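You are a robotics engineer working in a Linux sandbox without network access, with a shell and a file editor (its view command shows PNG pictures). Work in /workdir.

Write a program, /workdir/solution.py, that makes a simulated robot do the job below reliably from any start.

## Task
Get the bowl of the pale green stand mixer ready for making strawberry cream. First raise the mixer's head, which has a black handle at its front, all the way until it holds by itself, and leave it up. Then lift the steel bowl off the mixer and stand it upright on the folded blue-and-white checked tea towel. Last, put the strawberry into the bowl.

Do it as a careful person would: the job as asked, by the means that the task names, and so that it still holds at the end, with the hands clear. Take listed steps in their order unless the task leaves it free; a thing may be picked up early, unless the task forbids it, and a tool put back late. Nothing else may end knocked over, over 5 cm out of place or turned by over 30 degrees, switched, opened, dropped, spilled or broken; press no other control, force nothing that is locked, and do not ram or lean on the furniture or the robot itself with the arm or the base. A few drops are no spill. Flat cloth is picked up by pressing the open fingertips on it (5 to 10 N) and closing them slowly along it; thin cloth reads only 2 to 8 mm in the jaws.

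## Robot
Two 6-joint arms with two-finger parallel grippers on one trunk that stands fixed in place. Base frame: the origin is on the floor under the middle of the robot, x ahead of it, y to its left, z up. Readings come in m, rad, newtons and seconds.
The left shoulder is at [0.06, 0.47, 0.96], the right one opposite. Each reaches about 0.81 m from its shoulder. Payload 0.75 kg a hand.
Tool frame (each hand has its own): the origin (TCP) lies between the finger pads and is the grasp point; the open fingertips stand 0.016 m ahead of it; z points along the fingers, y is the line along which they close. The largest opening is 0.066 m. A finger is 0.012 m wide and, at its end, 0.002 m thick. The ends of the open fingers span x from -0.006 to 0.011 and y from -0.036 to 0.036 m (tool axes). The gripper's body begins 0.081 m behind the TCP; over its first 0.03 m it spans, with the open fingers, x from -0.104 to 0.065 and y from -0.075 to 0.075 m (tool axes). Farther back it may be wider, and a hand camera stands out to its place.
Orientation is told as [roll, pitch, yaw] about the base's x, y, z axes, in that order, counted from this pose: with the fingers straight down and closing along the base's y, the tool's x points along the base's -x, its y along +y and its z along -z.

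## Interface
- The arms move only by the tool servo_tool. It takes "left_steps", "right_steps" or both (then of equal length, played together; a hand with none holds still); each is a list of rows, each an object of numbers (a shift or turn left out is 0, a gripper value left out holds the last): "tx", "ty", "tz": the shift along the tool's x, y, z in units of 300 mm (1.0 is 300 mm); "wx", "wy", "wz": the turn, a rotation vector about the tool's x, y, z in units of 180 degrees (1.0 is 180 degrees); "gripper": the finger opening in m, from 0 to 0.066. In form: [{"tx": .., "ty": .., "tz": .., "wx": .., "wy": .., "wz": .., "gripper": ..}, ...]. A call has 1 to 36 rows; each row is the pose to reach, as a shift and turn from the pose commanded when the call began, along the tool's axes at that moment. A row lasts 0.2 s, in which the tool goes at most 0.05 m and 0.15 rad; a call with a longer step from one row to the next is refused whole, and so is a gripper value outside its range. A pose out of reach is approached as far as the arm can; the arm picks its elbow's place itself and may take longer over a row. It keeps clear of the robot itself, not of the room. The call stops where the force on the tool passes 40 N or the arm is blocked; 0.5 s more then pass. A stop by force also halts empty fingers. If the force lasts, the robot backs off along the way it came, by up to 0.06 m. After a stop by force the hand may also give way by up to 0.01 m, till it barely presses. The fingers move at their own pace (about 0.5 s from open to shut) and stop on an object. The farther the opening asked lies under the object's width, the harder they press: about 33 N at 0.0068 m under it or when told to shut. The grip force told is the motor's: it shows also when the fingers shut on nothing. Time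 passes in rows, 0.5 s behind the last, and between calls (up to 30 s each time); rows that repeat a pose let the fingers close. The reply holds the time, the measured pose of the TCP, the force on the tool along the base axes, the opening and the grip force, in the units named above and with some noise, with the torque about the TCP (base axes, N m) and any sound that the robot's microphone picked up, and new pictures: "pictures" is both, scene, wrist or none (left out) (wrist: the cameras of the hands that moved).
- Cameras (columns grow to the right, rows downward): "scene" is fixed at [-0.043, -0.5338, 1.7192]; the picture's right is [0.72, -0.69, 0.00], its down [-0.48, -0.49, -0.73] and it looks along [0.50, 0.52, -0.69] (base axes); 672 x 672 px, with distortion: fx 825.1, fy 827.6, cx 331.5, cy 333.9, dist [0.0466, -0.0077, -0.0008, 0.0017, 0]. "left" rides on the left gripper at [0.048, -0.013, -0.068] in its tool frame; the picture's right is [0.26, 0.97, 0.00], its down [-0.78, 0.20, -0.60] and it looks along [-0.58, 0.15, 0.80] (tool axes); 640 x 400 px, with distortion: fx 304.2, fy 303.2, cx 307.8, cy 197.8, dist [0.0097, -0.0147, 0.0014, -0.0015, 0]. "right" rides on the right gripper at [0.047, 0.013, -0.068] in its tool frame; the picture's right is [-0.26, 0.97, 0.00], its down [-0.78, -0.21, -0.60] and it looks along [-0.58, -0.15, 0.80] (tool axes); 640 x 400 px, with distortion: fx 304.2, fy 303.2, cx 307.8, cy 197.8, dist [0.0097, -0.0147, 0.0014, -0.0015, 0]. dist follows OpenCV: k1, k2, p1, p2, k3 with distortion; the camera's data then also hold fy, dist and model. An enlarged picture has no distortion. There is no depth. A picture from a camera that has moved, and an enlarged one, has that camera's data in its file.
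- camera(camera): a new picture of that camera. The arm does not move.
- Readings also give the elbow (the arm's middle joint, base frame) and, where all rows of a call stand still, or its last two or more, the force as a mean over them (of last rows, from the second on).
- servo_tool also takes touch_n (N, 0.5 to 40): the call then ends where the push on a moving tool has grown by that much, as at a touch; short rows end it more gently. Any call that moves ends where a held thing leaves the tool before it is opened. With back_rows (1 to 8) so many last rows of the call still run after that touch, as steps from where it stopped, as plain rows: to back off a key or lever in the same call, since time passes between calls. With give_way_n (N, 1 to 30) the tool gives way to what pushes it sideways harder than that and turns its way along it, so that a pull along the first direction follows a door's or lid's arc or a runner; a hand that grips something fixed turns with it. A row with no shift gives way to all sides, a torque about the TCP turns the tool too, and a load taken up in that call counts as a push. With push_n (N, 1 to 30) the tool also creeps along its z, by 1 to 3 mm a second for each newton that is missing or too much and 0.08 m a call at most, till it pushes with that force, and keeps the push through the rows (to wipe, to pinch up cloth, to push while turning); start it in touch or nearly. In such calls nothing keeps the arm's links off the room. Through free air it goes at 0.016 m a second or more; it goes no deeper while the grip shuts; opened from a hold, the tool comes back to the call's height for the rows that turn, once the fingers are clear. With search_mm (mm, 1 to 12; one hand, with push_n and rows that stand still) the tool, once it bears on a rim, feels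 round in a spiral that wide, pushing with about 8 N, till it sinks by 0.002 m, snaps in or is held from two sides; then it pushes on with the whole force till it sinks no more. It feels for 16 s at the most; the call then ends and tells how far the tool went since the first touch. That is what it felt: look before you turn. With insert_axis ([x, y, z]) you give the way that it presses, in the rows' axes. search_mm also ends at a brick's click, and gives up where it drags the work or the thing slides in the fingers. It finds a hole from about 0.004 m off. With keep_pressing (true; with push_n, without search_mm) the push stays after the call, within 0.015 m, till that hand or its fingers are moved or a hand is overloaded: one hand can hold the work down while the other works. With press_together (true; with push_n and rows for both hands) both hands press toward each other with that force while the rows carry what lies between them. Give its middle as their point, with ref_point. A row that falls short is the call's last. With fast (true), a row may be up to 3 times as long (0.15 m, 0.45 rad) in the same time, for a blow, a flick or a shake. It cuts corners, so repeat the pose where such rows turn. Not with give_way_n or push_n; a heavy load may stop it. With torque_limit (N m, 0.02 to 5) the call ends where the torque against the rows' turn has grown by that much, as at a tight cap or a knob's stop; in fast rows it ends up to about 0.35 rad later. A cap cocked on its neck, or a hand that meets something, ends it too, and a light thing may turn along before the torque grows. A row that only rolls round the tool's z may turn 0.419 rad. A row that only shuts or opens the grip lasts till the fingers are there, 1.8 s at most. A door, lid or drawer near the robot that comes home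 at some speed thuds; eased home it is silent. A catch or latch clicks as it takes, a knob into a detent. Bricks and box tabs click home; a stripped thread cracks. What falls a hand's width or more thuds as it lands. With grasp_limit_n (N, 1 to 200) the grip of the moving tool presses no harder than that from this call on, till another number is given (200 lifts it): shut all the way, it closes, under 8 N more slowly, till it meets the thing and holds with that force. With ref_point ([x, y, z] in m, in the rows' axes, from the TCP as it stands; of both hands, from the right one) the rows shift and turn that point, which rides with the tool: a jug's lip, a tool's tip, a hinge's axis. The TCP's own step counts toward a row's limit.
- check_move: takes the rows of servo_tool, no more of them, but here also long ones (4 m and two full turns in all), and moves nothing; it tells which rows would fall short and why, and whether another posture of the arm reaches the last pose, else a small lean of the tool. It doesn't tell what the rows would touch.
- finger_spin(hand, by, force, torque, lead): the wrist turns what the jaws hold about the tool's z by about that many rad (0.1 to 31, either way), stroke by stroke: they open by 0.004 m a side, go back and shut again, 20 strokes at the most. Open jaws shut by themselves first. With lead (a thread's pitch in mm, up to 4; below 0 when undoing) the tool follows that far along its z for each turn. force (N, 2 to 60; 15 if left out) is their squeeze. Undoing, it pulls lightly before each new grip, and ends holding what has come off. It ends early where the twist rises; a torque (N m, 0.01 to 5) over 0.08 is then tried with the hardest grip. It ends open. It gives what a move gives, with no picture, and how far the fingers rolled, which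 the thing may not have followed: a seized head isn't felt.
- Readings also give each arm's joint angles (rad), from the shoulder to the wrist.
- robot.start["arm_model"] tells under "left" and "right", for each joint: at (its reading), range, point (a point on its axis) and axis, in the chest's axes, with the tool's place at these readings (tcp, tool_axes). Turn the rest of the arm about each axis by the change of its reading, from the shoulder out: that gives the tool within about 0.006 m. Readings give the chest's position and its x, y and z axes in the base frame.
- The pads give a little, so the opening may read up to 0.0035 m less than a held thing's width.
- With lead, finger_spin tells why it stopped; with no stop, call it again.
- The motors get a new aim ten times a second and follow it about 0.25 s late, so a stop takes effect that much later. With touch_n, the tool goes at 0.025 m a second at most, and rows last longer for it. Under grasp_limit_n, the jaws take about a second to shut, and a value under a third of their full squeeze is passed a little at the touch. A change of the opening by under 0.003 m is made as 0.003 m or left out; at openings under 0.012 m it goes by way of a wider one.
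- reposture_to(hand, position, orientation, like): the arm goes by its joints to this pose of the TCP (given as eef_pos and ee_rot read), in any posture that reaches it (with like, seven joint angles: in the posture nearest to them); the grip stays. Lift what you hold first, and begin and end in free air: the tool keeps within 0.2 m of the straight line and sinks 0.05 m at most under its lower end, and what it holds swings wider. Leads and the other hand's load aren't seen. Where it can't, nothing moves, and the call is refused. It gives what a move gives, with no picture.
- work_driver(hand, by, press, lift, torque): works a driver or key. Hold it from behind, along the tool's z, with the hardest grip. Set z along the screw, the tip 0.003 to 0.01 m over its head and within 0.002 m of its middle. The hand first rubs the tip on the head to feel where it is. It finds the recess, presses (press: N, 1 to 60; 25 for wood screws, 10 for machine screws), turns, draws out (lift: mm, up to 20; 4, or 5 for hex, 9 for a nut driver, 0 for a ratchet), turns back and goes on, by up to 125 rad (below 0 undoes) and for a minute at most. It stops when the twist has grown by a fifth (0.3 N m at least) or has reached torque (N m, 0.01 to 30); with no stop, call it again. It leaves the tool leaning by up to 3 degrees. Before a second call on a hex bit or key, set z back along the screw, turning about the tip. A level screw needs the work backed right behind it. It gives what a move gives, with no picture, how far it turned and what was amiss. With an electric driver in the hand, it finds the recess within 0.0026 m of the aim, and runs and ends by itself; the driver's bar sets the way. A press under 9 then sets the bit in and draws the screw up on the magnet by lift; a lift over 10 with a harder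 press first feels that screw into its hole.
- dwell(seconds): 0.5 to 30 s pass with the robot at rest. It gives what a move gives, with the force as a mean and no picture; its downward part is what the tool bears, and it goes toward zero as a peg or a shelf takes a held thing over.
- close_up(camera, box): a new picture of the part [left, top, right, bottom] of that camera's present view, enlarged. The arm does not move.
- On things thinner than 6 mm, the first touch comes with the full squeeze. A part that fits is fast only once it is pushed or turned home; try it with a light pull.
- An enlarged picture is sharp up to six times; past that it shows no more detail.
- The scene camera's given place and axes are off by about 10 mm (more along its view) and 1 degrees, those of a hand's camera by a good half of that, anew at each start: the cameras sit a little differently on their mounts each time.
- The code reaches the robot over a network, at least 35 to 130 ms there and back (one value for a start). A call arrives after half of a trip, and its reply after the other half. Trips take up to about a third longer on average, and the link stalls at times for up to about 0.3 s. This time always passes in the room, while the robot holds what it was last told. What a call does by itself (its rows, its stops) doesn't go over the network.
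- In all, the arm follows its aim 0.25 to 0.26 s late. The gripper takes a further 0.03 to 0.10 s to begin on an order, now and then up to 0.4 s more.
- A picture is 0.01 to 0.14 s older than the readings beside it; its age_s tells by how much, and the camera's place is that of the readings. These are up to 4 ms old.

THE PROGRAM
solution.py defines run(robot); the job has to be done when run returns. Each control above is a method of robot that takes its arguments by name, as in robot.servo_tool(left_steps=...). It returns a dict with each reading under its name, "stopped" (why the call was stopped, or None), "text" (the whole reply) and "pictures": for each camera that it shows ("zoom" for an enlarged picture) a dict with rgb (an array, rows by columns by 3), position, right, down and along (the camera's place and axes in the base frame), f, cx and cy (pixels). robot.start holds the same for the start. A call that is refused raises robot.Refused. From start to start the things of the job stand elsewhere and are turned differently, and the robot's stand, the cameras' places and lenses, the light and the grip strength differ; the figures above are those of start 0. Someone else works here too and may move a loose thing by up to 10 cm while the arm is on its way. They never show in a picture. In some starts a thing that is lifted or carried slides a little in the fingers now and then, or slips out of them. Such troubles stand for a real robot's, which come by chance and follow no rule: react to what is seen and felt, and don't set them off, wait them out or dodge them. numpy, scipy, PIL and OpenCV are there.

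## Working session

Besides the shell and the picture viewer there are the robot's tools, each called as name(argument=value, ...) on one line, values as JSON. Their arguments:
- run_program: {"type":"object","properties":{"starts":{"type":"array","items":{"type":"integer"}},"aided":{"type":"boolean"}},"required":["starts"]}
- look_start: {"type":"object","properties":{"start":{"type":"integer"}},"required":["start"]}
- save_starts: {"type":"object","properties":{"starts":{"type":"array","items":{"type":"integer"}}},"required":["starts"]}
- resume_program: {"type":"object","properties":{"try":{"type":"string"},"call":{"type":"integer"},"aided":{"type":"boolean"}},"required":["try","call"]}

Start 0 reads:
t: 0.0
left_eef_pos: [0.3007, 0.4698, 1.158]
left_ee_rot: [-0.002, 0.007, 0.002]
left_wrist_force: [0.4, 0.5, -0.2]
left_moment: [0.0, 0.0, -0.01]
left_width: 0.066
left_grasp_force: 0.0
left_joint angles: [0.0, -0.335, 0.0, 1.585, 0.002, 1.901, 0.002]
left_elbow: [0.017, 0.4699, 1.263]
right_eef_pos: [0.3007, -0.4708, 1.1583]
right_ee_rot: [-0.001, 0.005, -0.001]
right_wrist_force: [0.0, 0.9, 0.1]
right_moment: [0.04, -0.02, -0.01]
right_width: 0.066
right_grasp_force: 0.0
right_joint angles: [-0.002, -0.335, 0.0, 1.585, -0.002, 1.901, -0.002]
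right_elbow: [0.0171, -0.4701, 1.2629]
chest position: [0.0001, 0.0001, 0.9602]
chest axes: [[1.0, 0.0, 0.0], [0.0, 1.0, 0.0], [0.0, 0.0, 1.0]]
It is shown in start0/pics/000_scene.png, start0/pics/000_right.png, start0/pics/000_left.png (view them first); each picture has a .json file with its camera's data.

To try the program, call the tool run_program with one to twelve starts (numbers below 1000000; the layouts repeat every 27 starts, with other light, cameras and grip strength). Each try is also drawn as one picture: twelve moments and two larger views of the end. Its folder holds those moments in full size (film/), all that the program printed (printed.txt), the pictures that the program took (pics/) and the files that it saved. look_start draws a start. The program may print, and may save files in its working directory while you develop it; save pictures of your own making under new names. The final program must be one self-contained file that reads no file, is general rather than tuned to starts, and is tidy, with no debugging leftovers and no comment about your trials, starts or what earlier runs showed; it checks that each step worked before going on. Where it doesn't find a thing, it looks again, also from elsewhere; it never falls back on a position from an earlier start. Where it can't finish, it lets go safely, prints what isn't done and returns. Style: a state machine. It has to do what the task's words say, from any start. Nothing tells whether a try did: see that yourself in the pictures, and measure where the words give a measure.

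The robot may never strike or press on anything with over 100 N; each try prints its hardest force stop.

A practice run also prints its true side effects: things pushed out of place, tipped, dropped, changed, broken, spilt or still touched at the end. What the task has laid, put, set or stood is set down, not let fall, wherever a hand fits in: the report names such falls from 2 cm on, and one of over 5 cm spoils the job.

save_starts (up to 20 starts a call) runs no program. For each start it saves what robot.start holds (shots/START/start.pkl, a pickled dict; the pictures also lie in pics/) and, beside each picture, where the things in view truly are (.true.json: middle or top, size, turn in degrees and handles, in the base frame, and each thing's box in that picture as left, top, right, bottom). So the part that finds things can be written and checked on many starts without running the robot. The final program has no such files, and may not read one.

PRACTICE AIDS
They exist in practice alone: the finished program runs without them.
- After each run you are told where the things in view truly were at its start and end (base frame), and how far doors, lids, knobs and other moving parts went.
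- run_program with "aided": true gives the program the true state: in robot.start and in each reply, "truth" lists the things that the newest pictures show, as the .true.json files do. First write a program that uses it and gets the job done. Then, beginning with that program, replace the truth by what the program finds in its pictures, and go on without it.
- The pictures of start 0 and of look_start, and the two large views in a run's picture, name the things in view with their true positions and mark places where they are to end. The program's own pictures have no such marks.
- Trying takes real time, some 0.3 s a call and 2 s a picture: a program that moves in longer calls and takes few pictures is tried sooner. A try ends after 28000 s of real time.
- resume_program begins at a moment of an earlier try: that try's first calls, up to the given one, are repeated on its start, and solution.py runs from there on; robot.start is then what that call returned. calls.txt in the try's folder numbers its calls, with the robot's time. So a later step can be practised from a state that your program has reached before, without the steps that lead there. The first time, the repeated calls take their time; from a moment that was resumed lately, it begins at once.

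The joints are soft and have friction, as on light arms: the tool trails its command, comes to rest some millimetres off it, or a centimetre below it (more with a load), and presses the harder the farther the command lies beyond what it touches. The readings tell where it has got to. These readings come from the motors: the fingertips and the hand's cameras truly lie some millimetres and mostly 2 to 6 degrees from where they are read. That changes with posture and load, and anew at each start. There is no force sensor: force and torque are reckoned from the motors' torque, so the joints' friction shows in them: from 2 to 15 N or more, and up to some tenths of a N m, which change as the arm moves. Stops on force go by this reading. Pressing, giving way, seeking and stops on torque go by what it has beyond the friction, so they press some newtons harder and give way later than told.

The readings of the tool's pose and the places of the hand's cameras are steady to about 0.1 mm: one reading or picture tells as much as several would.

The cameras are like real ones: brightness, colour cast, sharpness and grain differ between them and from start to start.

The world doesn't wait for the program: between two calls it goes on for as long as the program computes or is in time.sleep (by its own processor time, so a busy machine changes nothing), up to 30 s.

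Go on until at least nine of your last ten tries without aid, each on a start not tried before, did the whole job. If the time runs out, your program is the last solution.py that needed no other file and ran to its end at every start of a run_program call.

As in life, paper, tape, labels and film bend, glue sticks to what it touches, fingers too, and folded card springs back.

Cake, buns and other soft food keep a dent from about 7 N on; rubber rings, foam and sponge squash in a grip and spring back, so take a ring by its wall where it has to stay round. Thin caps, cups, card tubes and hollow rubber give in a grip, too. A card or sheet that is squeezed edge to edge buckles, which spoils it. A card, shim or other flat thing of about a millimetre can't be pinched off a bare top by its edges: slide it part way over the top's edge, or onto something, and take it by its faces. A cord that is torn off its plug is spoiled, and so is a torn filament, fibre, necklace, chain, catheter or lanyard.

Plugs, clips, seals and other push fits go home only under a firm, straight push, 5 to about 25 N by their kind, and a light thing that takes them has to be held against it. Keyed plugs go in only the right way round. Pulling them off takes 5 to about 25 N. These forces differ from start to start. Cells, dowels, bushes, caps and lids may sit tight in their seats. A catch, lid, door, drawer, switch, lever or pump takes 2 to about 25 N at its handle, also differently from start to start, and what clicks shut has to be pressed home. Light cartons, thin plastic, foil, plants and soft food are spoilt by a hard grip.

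```bash
cd /workdir; ls -laR . | head -50; cat start0/pics/*.json; nproc; free -g; python3 -V
```

```text
.:
total 16
drwxr-xr-x  4 agent agent 4096 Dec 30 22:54 .
drwxr-xr-x 22 root  root  4096 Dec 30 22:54 ..
drwxr-xr-x  2 agent agent 4096 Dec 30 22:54 pics
drwxr-xr-x  3 agent agent 4096 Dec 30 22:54 start0

./pics:
total 8
drwxr-xr-x 2 agent agent 4096 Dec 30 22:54 .
drwxr-xr-x 4 agent agent 4096 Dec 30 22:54 ..

./start0:
total 12
drwxr-xr-x 3 agent agent 4096 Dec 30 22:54 .
drwxr-xr-x 4 agent agent 4096 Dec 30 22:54 ..
drwxr-xr-x 2 agent agent 4096 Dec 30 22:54 pics

./start0/pics:
total 1264
drwxr-xr-x 2 agent agent   4096 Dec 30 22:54 .
drwxr-xr-x 3 agent agent   4096 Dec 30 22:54 ..
-rw-r--r-- 1 agent agent    274 Jan  1  1970 000_left.json
-rw-r--r-- 1 agent agent 362757 Jan  1  1970 000_left.png
-rw-r--r-- 1 agent agent    279 Jan  1  1970 000_right.json
-rw-r--r-- 1 agent agent 307809 Jan  1  1970 000_right.png
-rw-r--r-- 1 agent agent    277 Jan  1  1970 000_scene.json
-rw-r--r-- 1 agent agent 594131 Jan  1  1970 000_scene.png
{"position": [0.2539, 0.4567, 1.2271], "right": [-0.2574, 0.9663, 0.001], "down": [0.7803, 0.2073, 0.5901], "along": [0.57, 0.1526, -0.8074], "f": 304.2, "cx": 307.8, "cy": 197.8, "fy": 303.2, "dist": [0.0097, -0.0147, 0.0014, -0.0015, 0], "model": "radial", "age_s": 0.035}{"position": [0.2536, -0.4566, 1.2261], "right": [0.2575, 0.9663, -0.0036], "down": [0.7798, -0.2057, 0.5913], "along": [0.5706, -0.1551, -0.8064], "f": 304.2, "cx": 307.8, "cy": 197.8, "fy": 303.2, "dist": [0.0097, -0.0147, 0.0014, -0.0015, 0], "model": "radial", "age_s": 0.03}{"position": [-0.043, -0.5338, 1.7192], "right": [0.7212, -0.6928, 0.0], "down": [-0.4756, -0.495, -0.7272], "along": [0.5038, 0.5244, -0.6865], "f": 825.1, "cx": 331.5, "cy": 333.9, "fy": 827.6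, "dist": [0.0466, -0.0077, -0.0008, 0.0017, 0], "model": "radial", "age_s": 0.081}2
               total        used        free      shared  buff/cache   available
Mem:               3           0           3           0           0           3
Swap:              0           0           0
Python 3.13.15
```

View /workdir/start0/pics/000_scene.png

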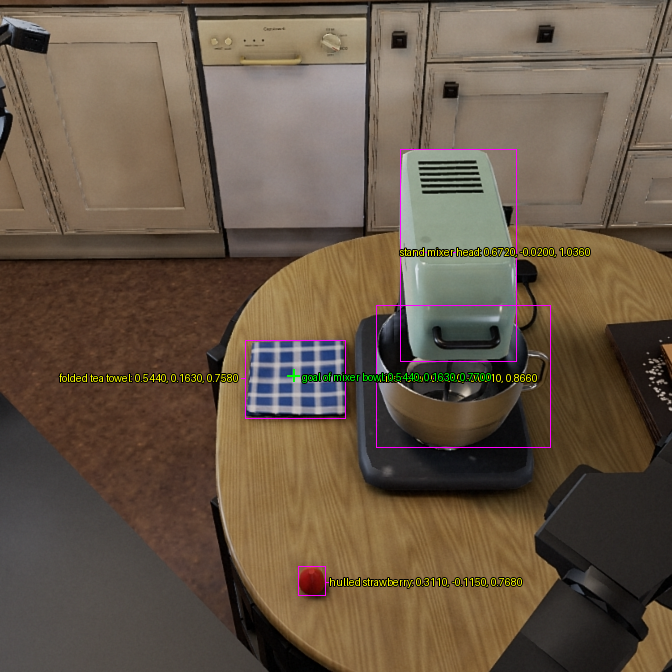

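View /workdir/start0/pics/000_right.png

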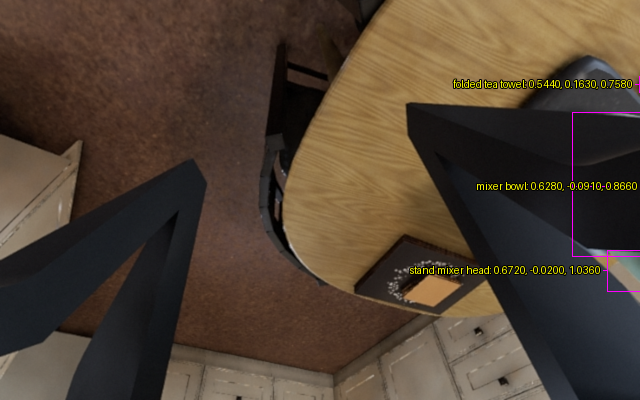

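View /workdir/start0/pics/000_left.png

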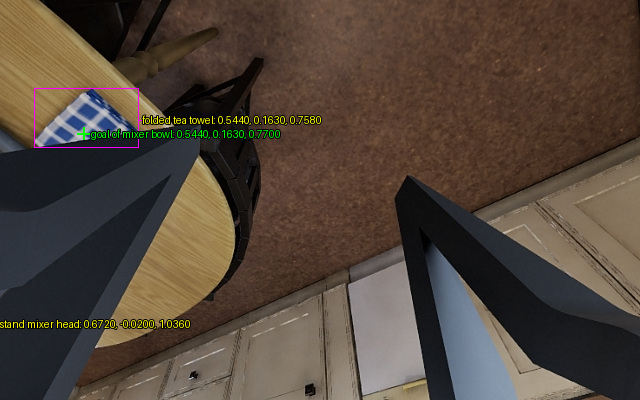

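save_starts(starts=[0,1,2,3,4,5,6,7,8,9,10,11,12,13,14,15,16,17,18,19])

```text
shots/0: start.pkl, pics/000_scene.true.json, pics/000_right.true.json, pics/000_left.true.json
shots/1: start.pkl, pics/000_scene.true.json, pics/000_right.true.json, pics/000_left.true.json
shots/2: start.pkl, pics/000_scene.true.json, pics/000_right.true.json, pics/000_left.true.json
shots/3: start.pkl, pics/000_scene.true.json, pics/000_right.true.json, pics/000_left.true.json
shots/4: start.pkl, pics/000_scene.true.json, pics/000_right.true.json, pics/000_left.true.json
shots/5: start.pkl, pics/000_scene.true.json, pics/000_right.true.json, pics/000_left.true.json
shots/6: start.pkl, pics/000_scene.true.json, pics/000_right.true.json, pics/000_left.true.json
shots/7: start.pkl, pics/000_scene.true.json, pics/000_right.true.json, pics/000_left.true.json
shots/8: start.pkl, pics/000_scene.true.json, pics/000_right.true.json, pics/000_left.true.json
shots/9: start.pkl, pics/000_scene.true.json, pics/000_right.true.json, pics/000_left.true.json
shots/10: start.pkl, pics/000_scene.true.json, pics/000_right.true.json, pics/000_left.true.json
shots/11: start.pkl, pics/000_scene.true.json, pics/000_right.true.json, pics/000_left.true.json
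shots/12: start.pkl, pics/000_scene.true.json, pics/000_right.true.json, pics/000_left.true.json
shots/13: start.pkl, pics/000_scene.true.json, pics/000_right.true.json, pics/000_left.true.json
shots/14: start.pkl, pics/000_scene.true.json, pics/000_right.true.json, pics/000_left.true.json
shots/15: start.pkl, pics/000_scene.true.json, pics/000_right.true.json, pics/000_left.true.json
shots/16: start.pkl, pics/000_scene.true.json, pics/000_right.true.json, pics/000_left.true.json
shots/17: start.pkl, pics/000_scene.true.json, pics/000_right.true.json, pics/000_left.true.json
shots/18: start.pkl, pics/000_scene.true.json, pics/000_right.true.json, pics/000_left.true.json
shots/19: start.pkl, pics/000_scene.true.json, pics/000_right.true.json, pics/000_left.true.json
```

```bash
cd /workdir; ls shots shots/0 shots/0/pics; cat shots/0/pics/*scene.true.json; python3 -c "
import pickle
d=pickle.load(open('shots/0/start.pkl','rb'))
for k,v in d.items():
    if k=='pictures':
        for c,p in v.items(): print(c,{a:(b if a!='rgb' else b.shape) for a,b in p.items()})
    else: print(k,':',v)
"; pip list 2>/dev/null
```

```text
shots:
0
1
10
11
12
13
14
15
16
17
18
19
2
3
4
5
6
7
8
9

shots/0:
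pics
start.pkl

shots/0/pics:
000_left.json
000_left.png
000_left.true.json
000_right.json
000_right.png
000_right.true.json
000_scene.json
000_scene.png
000_scene.true.json
{"time_s": 0.0, "things": [{"name": "stand mixer head", "centre": [0.672, -0.02, 1.036], "handles": [[0.547, -0.146, 1.038]], "moves": "turns", "axis": [-0.71, 0.71, 0.0], "pivot": [0.76, 0.067, 0.982], "now": -0.0, "shut_open": [0.0, 50.0], "box": [400, 149, 516, 361]}, {"name": "mixer bowl", "centre": [0.628, -0.091, 0.866], "size": [0.237, 0.2, 0.15], "yaw": -45.0, "tilt": 0, "foot_top_z": [0.79, 0.941], "handles": [[0.707, -0.17, 0.89]], "box": [376, 305, 550, 447]}, {"name": "folded tea towel", "centre": [0.544, 0.163, 0.758], "size": [0.158, 0.164, 0.017], "yaw": -45.0, "tilt": 0, "foot_top_z": [0.749, 0.767], "box": [245, 340, 345, 418]}, {"name": "hulled strawberry", "centre": [0.311, -0.115, 0.768], "size": [0.034, 0.034, 0.036], "yaw": -101.0, "tilt": 0, "foot_top_z": [0.75, 0.786], "box": [298, 566, 325, 595]}]}stopped : None
text : t: 0.0
left_eef_pos: [0.3007, 0.4698, 1.158]
left_ee_rot: [-0.002, 0.007, 0.002]
left_wrist_force: [0.4, 0.5, -0.2]
left_moment: [0.0, 0.0, -0.01]
left_width: 0.066
left_grasp_force: 0.0
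left_joint angles: [0.0, -0.335, 0.0, 1.585, 0.002, 1.901, 0.002]
left_elbow: [0.017, 0.4699, 1.263]
right_eef_pos: [0.3007, -0.4708, 1.1583]
right_ee_rot: [-0.001, 0.005, -0.001]
right_wrist_force: [0.0, 0.9, 0.1]
right_moment: [0.04, -0.02, -0.01]
right_width: 0.066
right_grasp_force: 0.0
right_joint angles: [-0.002, -0.335, 0.0, 1.585, -0.002, 1.901, -0.002]
right_elbow: [0.0171, -0.4701, 1.2629]
chest position: [0.0001, 0.0001, 0.9602]
chest axes: [[1.0, 0.0, 0.0], [0.0, 1.0, 0.0], [0.0, 0.0, 1.0]]
t : 0.0
left_eef_pos : [0.3007, 0.4698, 1.158]
left_ee_rot : [-0.002, 0.007, 0.002]
left_wrist_force : [0.4, 0.5, -0.2]
left_moment : [0.0, 0.0, -0.01]
left_width : 0.066
left_grasp_force : 0.0
left_joint angles : [0.0, -0.335, 0.0, 1.585, 0.002, 1.901, 0.002]
left_elbow : [0.017, 0.4699, 1.263]
right_eef_pos : [0.3007, -0.4708, 1.1583]
right_ee_rot : [-0.001, 0.005, -0.001]
right_wrist_force : [0.0, 0.9, 0.1]
right_moment : [0.04, -0.02, -0.01]
right_width : 0.066
right_grasp_force : 0.0
right_joint angles : [-0.002, -0.335, 0.0, 1.585, -0.002, 1.901, -0.002]
right_elbow : [0.0171, -0.4701, 1.2629]
chest position : [0.0001, 0.0001, 0.9602]
chest axes : [[1.0, 0.0, 0.0], [0.0, 1.0, 0.0], [0.0, 0.0, 1.0]]
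scene {'position': array([-0.043 , -0.5338,  1.7192]), 'right': array([ 0.7212, -0.6928,  0.    ]), 'down': array([-0.4756, -0.495 , -0.7272]), 'along': array([ 0.5038,  0.5244, -0.6865]), 'f': 825.1, 'cx': 331.5, 'cy': 333.9, 'fy': 827.6, 'dist': array([ 0.0466, -0.0077, -0.0008,  0.0017,  0.    ]), 'model': 'radial', 'age_s': 0.081, 'rgb': (672, 672, 3)}
right {'position': array([ 0.2536, -0.4566,  1.2261]), 'right': array([ 0.2575,  0.9663, -0.0036]), 'down': array([ 0.7798, -0.2057,  0.5913]), 'along': array([ 0.5706, -0.1551, -0.8064]), 'f': 304.2, 'cx': 307.8, 'cy': 197.8, 'fy': 303.2, 'dist': array([ 0.0097, -0.0147,  0.0014, -0.0015,  0.    ]), 'model': 'radial', 'age_s': 0.03, 'rgb': (400, 640, 3)}
left {'position': array([0.2539, 0.4567, 1.2271]), 'right': array([-0.2574,  0.9663,  0.001 ]), 'down': array([0.7803, 0.2073, 0.5901]), 'along': array([ 0.57  ,  0.1526, -0.8074]), 'f': 304.2, 'cx': 307.8, 'cy': 197.8, 'fy': 303.2, 'dist': array([ 0.0097, -0.0147,  0.0014, -0.0015,  0.    ]), 'model': 'radial', 'age_s': 0.035, 'rgb': (400, 640, 3)}
arm_model : {'left': {'at': [-0.00035, -0.3358, 0.0, 1.58476, 0.00122, 1.90066, 0.00087], 'range': [[-3.05433, 3.05433], [-1.81514, 1.22173], [0.0, 0.0], [0.03491, 3.10669], [-3.05433, 3.05433], [-1.8326, 2.19911], [-3.05433, 3.05433]], 'point': [[0.06, 0.47, -0.0481], [0.06, 0.47, 0.0], [0.06, 0.47, 0.0], [0.0173, 0.47, 0.3029], [0.2071, 0.47, 0.3661], [0.3019, 0.4701, 0.3978], [0.3011, 0.4699, 0.293]], 'axis': [[0.0, 0.0, -1.0], [-0.0003, 1.0, 0.0], [0.0, 0.0, 0.0], [-0.0003, 1.0, 0.0], [-0.9486, -0.0003, -0.3164], [0.0001, 1.0, -0.0012], [0.0079, 0.0012, 1.0]], 'slides': [False, False, False, False, False, False, False], 'tcp': [0.3004, 0.4698, 0.198], 'tool_axes': [[-1.0, -0.0016, 0.0071], [-0.0016, 1.0, -0.0012], [-0.0071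, -0.0012, -1.0]]}, 'right': {'at': [-0.00175, -0.3358, 0.0, 1.58406, -0.00209, 1.90014, -0.00157], 'range': [[-3.05433, 3.05433], [-1.81514, 1.22173], [0.0, 0.0], [0.03491, 3.10669], [-3.05433, 3.05433], [-1.8326, 2.19911], [-3.05433, 3.05433]], 'point': [[0.06, -0.47, -0.048], [0.06, -0.47, 0.0], [0.06, -0.47, 0.0], [0.0174, -0.4699, 0.3029], [0.207, -0.4702, 0.3663], [0.3019, -0.4704, 0.398], [0.3012, -0.4706, 0.2932]], 'axis': [[0.0, 0.0, 1.0], [0.0017, 1.0, 0.0], [0.0, 0.0, 0.0], [0.0017, 1.0, 0.0], [0.9484, -0.0016, 0.317], [0.0023, 1.0, -0.0019], [-0.0068, -0.0019, -1.0]], 'slides': [False, False, False, False, False, False, False], 'tcp': [0.3006, -0.4708, 0.1982], 'tool_axes': [[-1.0, 0.0015, 0.006], [0.0015, 1.0, -0.0019], [-0.006, -0.0019, -1.0]]}}
```

save_starts(starts=[20,21,22,23,24,25,26,27,28,29,30,31,32,33,34,35,36,37,38,39])

```text
shots/20: start.pkl, pics/000_scene.true.json, pics/000_right.true.json, pics/000_left.true.json
shots/21: start.pkl, pics/000_scene.true.json, pics/000_right.true.json, pics/000_left.true.json
shots/22: start.pkl, pics/000_scene.true.json, pics/000_right.true.json, pics/000_left.true.json
shots/23: start.pkl, pics/000_scene.true.json, pics/000_right.true.json, pics/000_left.true.json
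shots/24: start.pkl, pics/000_scene.true.json, pics/000_right.true.json, pics/000_left.true.json
shots/25: start.pkl, pics/000_scene.true.json, pics/000_right.true.json, pics/000_left.true.json
shots/26: start.pkl, pics/000_scene.true.json, pics/000_right.true.json, pics/000_left.true.json
shots/27: start.pkl, pics/000_scene.true.json, pics/000_right.true.json, pics/000_left.true.json
shots/28: start.pkl, pics/000_scene.true.json, pics/000_right.true.json, pics/000_left.true.json
shots/29: start.pkl, pics/000_scene.true.json, pics/000_right.true.json, pics/000_left.true.json
shots/30: start.pkl, pics/000_scene.true.json, pics/000_right.true.json, pics/000_left.true.json
shots/31: start.pkl, pics/000_scene.true.json, pics/000_right.true.json, pics/000_left.true.json
shots/32: start.pkl, pics/000_scene.true.json, pics/000_right.true.json, pics/000_left.true.json
shots/33: start.pkl, pics/000_scene.true.json, pics/000_right.true.json, pics/000_left.true.json
shots/34: start.pkl, pics/000_scene.true.json, pics/000_right.true.json, pics/000_left.true.json
shots/35: start.pkl, pics/000_scene.true.json, pics/000_right.true.json, pics/000_left.true.json
shots/36: start.pkl, pics/000_scene.true.json, pics/000_right.true.json, pics/000_left.true.json
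shots/37: start.pkl, pics/000_scene.true.json, pics/000_right.true.json, pics/000_left.true.json
shots/38: start.pkl, pics/000_scene.true.json, pics/000_right.true.json, pics/000_left.true.json
shots/39: start.pkl, pics/000_scene.true.json, pics/000_right.true.json, pics/000_left.true.json
```

```bash
cd /workdir; python3 -c "import numpy, scipy, cv2, PIL; print(numpy.__version__, scipy.__version__, cv2.__version__, PIL.__version__)"; python3 -c "import matplotlib" ; cat > tab.py <<'E'
import json,pickle,glob,numpy as np
from PIL import Image, ImageDraw
ims=[]
for s in range(40):
    t={x['name']:x for x in json.load(open(f'shots/{s}/pics/000_scene.true.json'))['things']}
    d=pickle.load(open(f'shots/{s}/start.pkl','rb'))
    h=t.get('stand mixer head');b=t.get('mixer bowl');w=t.get('folded tea towel');st=t.get('hulled strawberry')
    print(s,'H',h['handles'],h['axis'],h['pivot'],h['shut_open'],'B',b['centre'],b['yaw'],b['handles'],b['size'],'T',w and (w['centre'],w['yaw'],w['size']),'S',st and (st['centre'],st['size']), [k for k in t if k not in('stand mixer head','mixer bowl','folded tea towel','hulled strawberry')])
    im=Image.fromarray(d['pictures']['scene']['rgb']).resize((448,448)); ImageDraw.Draw(im).text((5,5),str(s),fill=(255,255,0)); ims.append(im)
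for k in range(0,40,12):
    M=Image.new('RGB',(448*4,448*3))
    for i,im in enumerate(ims[k:k+12]): M.paste(im,(448*(i%4),448*(i//4)))
    M.save(f'/tmp/m{k}.png')
E
python3 tab.py
```

```text
2.3.5 1.16.1 4.12.0 12.3.0
0 H [[0.547, -0.146, 1.038]] [-0.71, 0.71, 0.0] [0.76, 0.067, 0.982] [0.0, 50.0] B [0.628, -0.091, 0.866] -45.0 [[0.707, -0.17, 0.89]] [0.237, 0.2, 0.15] T ([0.544, 0.163, 0.758], -45.0, [0.158, 0.164, 0.017]) S ([0.311, -0.115, 0.768], [0.034, 0.034, 0.036]) []
1 H [[0.64, 0.084, 1.038]] [-1.0, 0.0, 0.0] [0.64, 0.385, 0.982] [0.0, 50.0] B [0.658, 0.18, 0.866] 0.0 [[0.77, 0.18, 0.89]] [0.237, 0.2, 0.15] T ([0.42, 0.3, 0.758], 0.0, [0.158, 0.164, 0.017]) S ([0.474, -0.026, 0.768], [0.034, 0.034, 0.036]) []
2 H [[0.512, -0.252, 1.038]] [-0.71, 0.71, 0.0] [0.725, -0.039, 0.982] [0.0, 50.0] B [0.593, -0.197, 0.866] -45.0 [[0.672, -0.276, 0.89]] [0.237, 0.2, 0.15] T ([0.509, 0.057, 0.758], -45.0, [0.158, 0.164, 0.017]) S ([0.381, -0.081, 0.768], [0.034, 0.034, 0.036]) []
3 H [[0.512, -0.181, 1.038]] [-0.71, 0.71, 0.0] [0.725, 0.032, 0.982] [0.0, 50.0] B [0.593, -0.126, 0.866] -45.0 [[0.672, -0.205, 0.89]] [0.237, 0.2, 0.15] T ([0.509, 0.127, 0.758], -45.0, [0.158, 0.164, 0.017]) S ([0.39, -0.134, 0.768], [0.034, 0.034, 0.036]) []
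4 H [[0.512, -0.181, 1.038]] [-0.71, 0.71, 0.0] [0.725, 0.032, 0.982] [0.0, 50.0] B [0.593, -0.126, 0.866] -45.0 [[0.672, -0.205, 0.89]] [0.237, 0.2, 0.15] T ([0.509, 0.127, 0.758], -45.0, [0.158, 0.164, 0.017]) S ([0.444, -0.018, 0.768], [0.034, 0.034, 0.036]) []
5 H [[0.512, -0.181, 1.038]] [-0.71, 0.71, 0.0] [0.725, 0.032, 0.982] [0.0, 50.0] B [0.593, -0.126, 0.866] -45.0 [[0.672, -0.205, 0.89]] [0.237, 0.2, 0.15] T ([0.509, 0.127, 0.758], -45.0, [0.158, 0.164, 0.017]) S ([0.423, -0.15, 0.768], [0.034, 0.034, 0.036]) []
6 H [[0.547, -0.216, 1.038]] [-0.71, 0.71, 0.0] [0.76, -0.004, 0.982] [0.0, 50.0] B [0.628, -0.161, 0.866] -45.0 [[0.707, -0.24, 0.89]] [0.237, 0.2, 0.15] T ([0.544, 0.092, 0.758], -45.0, [0.158, 0.164, 0.017]) S ([0.43, -0.04, 0.768], [0.034, 0.034, 0.036]) []
7 H [[0.64, 0.084, 1.038]] [-1.0, 0.0, 0.0] [0.64, 0.385, 0.982] [0.0, 50.0] B [0.658, 0.18, 0.866] 0.0 [[0.77, 0.18, 0.89]] [0.237, 0.2, 0.15] T ([0.42, 0.3, 0.758], 0.0, [0.158, 0.164, 0.017]) S ([0.407, -0.042, 0.768], [0.034, 0.034, 0.036]) []
8 H [[0.512, -0.181, 1.038]] [-0.71, 0.71, 0.0] [0.725, 0.032, 0.982] [0.0, 50.0] B [0.593, -0.126, 0.866] -45.0 [[0.672, -0.205, 0.89]] [0.237, 0.2, 0.15] T ([0.509, 0.127, 0.758], -45.0, [0.158, 0.164, 0.017]) S ([0.341, -0.126, 0.768], [0.034, 0.034, 0.036]) []
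9 H [[0.512, -0.181, 1.038]] [-0.71, 0.71, 0.0] [0.725, 0.032, 0.982] [0.0, 50.0] B [0.593, -0.126, 0.866] -45.0 [[0.672, -0.205, 0.89]] [0.237, 0.2, 0.15] T ([0.509, 0.127, 0.758], -45.0, [0.158, 0.164, 0.017]) S ([0.381, -0.032, 0.768], [0.034, 0.034, 0.036]) []
10 H [[0.547, -0.216, 1.038]] [-0.71, 0.71, 0.0] [0.76, -0.004, 0.982] [0.0, 50.0] B [0.628, -0.161, 0.866] -45.0 [[0.707, -0.24, 0.89]] [0.237, 0.2, 0.15] T ([0.544, 0.092, 0.758], -45.0, [0.158, 0.164, 0.017]) S ([0.402, -0.169, 0.768], [0.034, 0.034, 0.036]) []
11 H [[0.583, -0.181, 1.038]] [-0.71, 0.71, 0.0] [0.796, 0.032, 0.982] [0.0, 50.0] B [0.663, -0.126, 0.866] -45.0 [[0.742, -0.205, 0.89]] [0.237, 0.2, 0.15] T ([0.58, 0.127, 0.758], -45.0, [0.158, 0.164, 0.017]) S ([0.421, -0.133, 0.768], [0.034, 0.034, 0.036]) []
12 H [[0.512, -0.252, 1.038]] [-0.71, 0.71, 0.0] [0.725, -0.039, 0.982] [0.0, 50.0] B [0.593, -0.197, 0.866] -45.0 [[0.672, -0.276, 0.89]] [0.237, 0.2, 0.15] T ([0.509, 0.057, 0.758], -45.0, [0.158, 0.164, 0.017]) S ([0.303, -0.169, 0.768], [0.034, 0.034, 0.036]) []
13 H [[0.512, -0.252, 1.038]] [-0.71, 0.71, 0.0] [0.725, -0.039, 0.982] [0.0, 50.0] B [0.593, -0.197, 0.866] -45.0 [[0.672, -0.276, 0.89]] [0.237, 0.2, 0.15] T ([0.509, 0.057, 0.758], -45.0, [0.158, 0.164, 0.017]) S ([0.37, -0.129, 0.768], [0.034, 0.034, 0.036]) []
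14 H [[0.583, -0.181, 1.038]] [-0.71, 0.71, 0.0] [0.796, 0.032, 0.982] [0.0, 50.0] B [0.663, -0.126, 0.866] -45.0 [[0.742, -0.205, 0.89]] [0.237, 0.2, 0.15] T ([0.58, 0.127, 0.758], -45.0, [0.158, 0.164, 0.017]) S ([0.489, -0.037, 0.768], [0.034, 0.034, 0.036]) []
15 H [[0.583, -0.181, 1.038]] [-0.71, 0.71, 0.0] [0.796, 0.032, 0.982] [0.0, 50.0] B [0.663, -0.126, 0.866] -45.0 [[0.742, -0.205, 0.89]] [0.237, 0.2, 0.15] T ([0.58, 0.127, 0.758], -45.0, [0.158, 0.164, 0.017]) S ([0.486, 0.025, 0.768], [0.034, 0.034, 0.036]) []
16 H [[0.512, -0.181, 1.038]] [-0.71, 0.71, 0.0] [0.725, 0.032, 0.982] [0.0, 50.0] B [0.593, -0.126, 0.866] -45.0 [[0.672, -0.205, 0.89]] [0.237, 0.2, 0.15] T ([0.509, 0.127, 0.758], -45.0, [0.158, 0.164, 0.017]) S ([0.403, -0.04, 0.768], [0.034, 0.034, 0.036]) []
17 H [[0.583, -0.181, 1.038]] [-0.71, 0.71, 0.0] [0.796, 0.032, 0.982] [0.0, 50.0] B [0.663, -0.126, 0.866] -45.0 [[0.742, -0.205, 0.89]] [0.237, 0.2, 0.15] T ([0.58, 0.127, 0.758], -45.0, [0.158, 0.164, 0.017]) S ([0.422, -0.12, 0.768], [0.034, 0.034, 0.036]) []
18 H [[0.547, -0.216, 1.038]] [-0.71, 0.71, 0.0] [0.76, -0.004, 0.982] [0.0, 50.0] B [0.628, -0.161, 0.866] -45.0 [[0.707, -0.24, 0.89]] [0.237, 0.2, 0.15] T ([0.544, 0.092, 0.758], -45.0, [0.158, 0.164, 0.017]) S ([0.38, -0.095, 0.768], [0.034, 0.034, 0.036]) []
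19 H [[0.512, -0.181, 1.038]] [-0.71, 0.71, 0.0] [0.725, 0.032, 0.982] [0.0, 50.0] B [0.593, -0.126, 0.866] -45.0 [[0.672, -0.205, 0.89]] [0.237, 0.2, 0.15] T ([0.509, 0.127, 0.758], -45.0, [0.158, 0.164, 0.017]) S ([0.262, -0.131, 0.768], [0.034, 0.034, 0.036]) []
20 H [[0.583, -0.181, 1.038]] [-0.71, 0.71, 0.0] [0.796, 0.032, 0.982] [0.0, 50.0] B [0.663, -0.126, 0.866] -45.0 [[0.742, -0.205, 0.89]] [0.237, 0.2, 0.15] T ([0.58, 0.127, 0.758], -45.0, [0.158, 0.164, 0.017]) S ([0.385, -0.163, 0.768], [0.034, 0.034, 0.036]) []
21 H [[0.512, -0.181, 1.038]] [-0.71, 0.71, 0.0] [0.725, 0.032, 0.982] [0.0, 50.0] B [0.593, -0.126, 0.866] -45.0 [[0.672, -0.205, 0.89]] [0.237, 0.2, 0.15] T ([0.509, 0.127, 0.758], -45.0, [0.158, 0.164, 0.017]) S ([0.422, -0.005, 0.768], [0.034, 0.034, 0.036]) []
22 H [[0.583, -0.181, 1.038]] [-0.71, 0.71, 0.0] [0.796, 0.032, 0.982] [0.0, 50.0] B [0.663, -0.126, 0.866] -45.0 [[0.742, -0.205, 0.89]] [0.237, 0.2, 0.15] T ([0.58, 0.127, 0.758], -45.0, [0.158, 0.164, 0.017]) S ([0.363, -0.097, 0.768], [0.034, 0.034, 0.036]) []
23 H [[0.512, -0.181, 1.038]] [-0.71, 0.71, 0.0] [0.725, 0.032, 0.982] [0.0, 50.0] B [0.593, -0.126, 0.866] -45.0 [[0.672, -0.205, 0.89]] [0.237, 0.2, 0.15] T ([0.509, 0.127, 0.758], -45.0, [0.158, 0.164, 0.017]) S ([0.39, 0.009, 0.768], [0.034, 0.034, 0.036]) []
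24 H [[0.583, -0.181, 1.038]] [-0.71, 0.71, 0.0] [0.796, 0.032, 0.982] [0.0, 50.0] B [0.663, -0.126, 0.866] -45.0 [[0.742, -0.205, 0.89]] [0.237, 0.2, 0.15] T ([0.58, 0.127, 0.758], -45.0, [0.158, 0.164, 0.017]) S ([0.46, -0.136, 0.768], [0.034, 0.034, 0.036]) []
25 H [[0.512, -0.181, 1.038]] [-0.71, 0.71, 0.0] [0.725, 0.032, 0.982] [0.0, 50.0] B [0.593, -0.126, 0.866] -45.0 [[0.672, -0.205, 0.89]] [0.237, 0.2, 0.15] T ([0.509, 0.127, 0.758], -45.0, [0.158, 0.164, 0.017]) S ([0.267, -0.127, 0.768], [0.034, 0.034, 0.036]) []
26 H [[0.583, -0.181, 1.038]] [-0.71, 0.71, 0.0] [0.796, 0.032, 0.982] [0.0, 50.0] B [0.663, -0.126, 0.866] -45.0 [[0.742, -0.205, 0.89]] [0.237, 0.2, 0.15] T ([0.58, 0.127, 0.758], -45.0, [0.158, 0.164, 0.017]) S ([0.358, -0.079, 0.768], [0.034, 0.034, 0.036]) []
27 H [[0.547, -0.146, 1.038]] [-0.71, 0.71, 0.0] [0.76, 0.067, 0.982] [0.0, 50.0] B [0.628, -0.091, 0.866] -45.0 [[0.707, -0.17, 0.89]] [0.237, 0.2, 0.15] T ([0.544, 0.163, 0.758], -45.0, [0.158, 0.164, 0.017]) S ([0.311, -0.115, 0.768], [0.034, 0.034, 0.036]) []
28 H [[0.64, 0.084, 1.038]] [-1.0, 0.0, 0.0] [0.64, 0.385, 0.982] [0.0, 50.0] B [0.658, 0.18, 0.866] 0.0 [[0.77, 0.18, 0.89]] [0.237, 0.2, 0.15] T ([0.42, 0.3, 0.758], 0.0, [0.158, 0.164, 0.017]) S ([0.474, -0.026, 0.768], [0.034, 0.034, 0.036]) []
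29 H [[0.512, -0.252, 1.038]] [-0.71, 0.71, 0.0] [0.725, -0.039, 0.982] [0.0, 50.0] B [0.593, -0.197, 0.866] -45.0 [[0.672, -0.276, 0.89]] [0.237, 0.2, 0.15] T ([0.509, 0.057, 0.758], -45.0, [0.158, 0.164, 0.017]) S ([0.381, -0.081, 0.768], [0.034, 0.034, 0.036]) []
30 H [[0.512, -0.181, 1.038]] [-0.71, 0.71, 0.0] [0.725, 0.032, 0.982] [0.0, 50.0] B [0.593, -0.126, 0.866] -45.0 [[0.672, -0.205, 0.89]] [0.237, 0.2, 0.15] T ([0.509, 0.127, 0.758], -45.0, [0.158, 0.164, 0.017]) S ([0.39, -0.134, 0.768], [0.034, 0.034, 0.036]) []
31 H [[0.512, -0.181, 1.038]] [-0.71, 0.71, 0.0] [0.725, 0.032, 0.982] [0.0, 50.0] B [0.593, -0.126, 0.866] -45.0 [[0.672, -0.205, 0.89]] [0.237, 0.2, 0.15] T ([0.509, 0.127, 0.758], -45.0, [0.158, 0.164, 0.017]) S ([0.444, -0.018, 0.768], [0.034, 0.034, 0.036]) []
32 H [[0.512, -0.181, 1.038]] [-0.71, 0.71, 0.0] [0.725, 0.032, 0.982] [0.0, 50.0] B [0.593, -0.126, 0.866] -45.0 [[0.672, -0.205, 0.89]] [0.237, 0.2, 0.15] T ([0.509, 0.127, 0.758], -45.0, [0.158, 0.164, 0.017]) S ([0.423, -0.15, 0.768], [0.034, 0.034, 0.036]) []
33 H [[0.547, -0.216, 1.038]] [-0.71, 0.71, 0.0] [0.76, -0.004, 0.982] [0.0, 50.0] B [0.628, -0.161, 0.866] -45.0 [[0.707, -0.24, 0.89]] [0.237, 0.2, 0.15] T ([0.544, 0.092, 0.758], -45.0, [0.158, 0.164, 0.017]) S ([0.43, -0.04, 0.768], [0.034, 0.034, 0.036]) []
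34 H [[0.64, 0.084, 1.038]] [-1.0, 0.0, 0.0] [0.64, 0.385, 0.982] [0.0, 50.0] B [0.658, 0.18, 0.866] 0.0 [[0.77, 0.18, 0.89]] [0.237, 0.2, 0.15] T ([0.42, 0.3, 0.758], 0.0, [0.158, 0.164, 0.017]) S ([0.407, -0.042, 0.768], [0.034, 0.034, 0.036]) []
35 H [[0.512, -0.181, 1.038]] [-0.71, 0.71, 0.0] [0.725, 0.032, 0.982] [0.0, 50.0] B [0.593, -0.126, 0.866] -45.0 [[0.672, -0.205, 0.89]] [0.237, 0.2, 0.15] T ([0.509, 0.127, 0.758], -45.0, [0.158, 0.164, 0.017]) S ([0.341, -0.126, 0.768], [0.034, 0.034, 0.036]) []
36 H [[0.512, -0.181, 1.038]] [-0.71, 0.71, 0.0] [0.725, 0.032, 0.982] [0.0, 50.0] B [0.593, -0.126, 0.866] -45.0 [[0.672, -0.205, 0.89]] [0.237, 0.2, 0.15] T ([0.509, 0.127, 0.758], -45.0, [0.158, 0.164, 0.017]) S ([0.381, -0.032, 0.768], [0.034, 0.034, 0.036]) []
37 H [[0.547, -0.216, 1.038]] [-0.71, 0.71, 0.0] [0.76, -0.004, 0.982] [0.0, 50.0] B [0.628, -0.161, 0.866] -45.0 [[0.707, -0.24, 0.89]] [0.237, 0.2, 0.15] T ([0.544, 0.092, 0.758], -45.0, [0.158, 0.164, 0.017]) S ([0.402, -0.169, 0.768], [0.034, 0.034, 0.036]) []
38 H [[0.583, -0.181, 1.038]] [-0.71, 0.71, 0.0] [0.796, 0.032, 0.982] [0.0, 50.0] B [0.663, -0.126, 0.866] -45.0 [[0.742, -0.205, 0.89]] [0.237, 0.2, 0.15] T ([0.58, 0.127, 0.758], -45.0, [0.158, 0.164, 0.017]) S ([0.421, -0.133, 0.768], [0.034, 0.034, 0.036]) []
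39 H [[0.512, -0.252, 1.038]] [-0.71, 0.71, 0.0] [0.725, -0.039, 0.982] [0.0, 50.0] B [0.593, -0.197, 0.866] -45.0 [[0.672, -0.276, 0.89]] [0.237, 0.2, 0.15] T ([0.509, 0.057, 0.758], -45.0, [0.158, 0.164, 0.017]) S ([0.303, -0.169, 0.768], [0.034, 0.034, 0.036]) []Traceback (most recent call last):
  File "<string>", line 1, in <module>
    import matplotlib
ModuleNotFoundError: No module named 'matplotlib'
```

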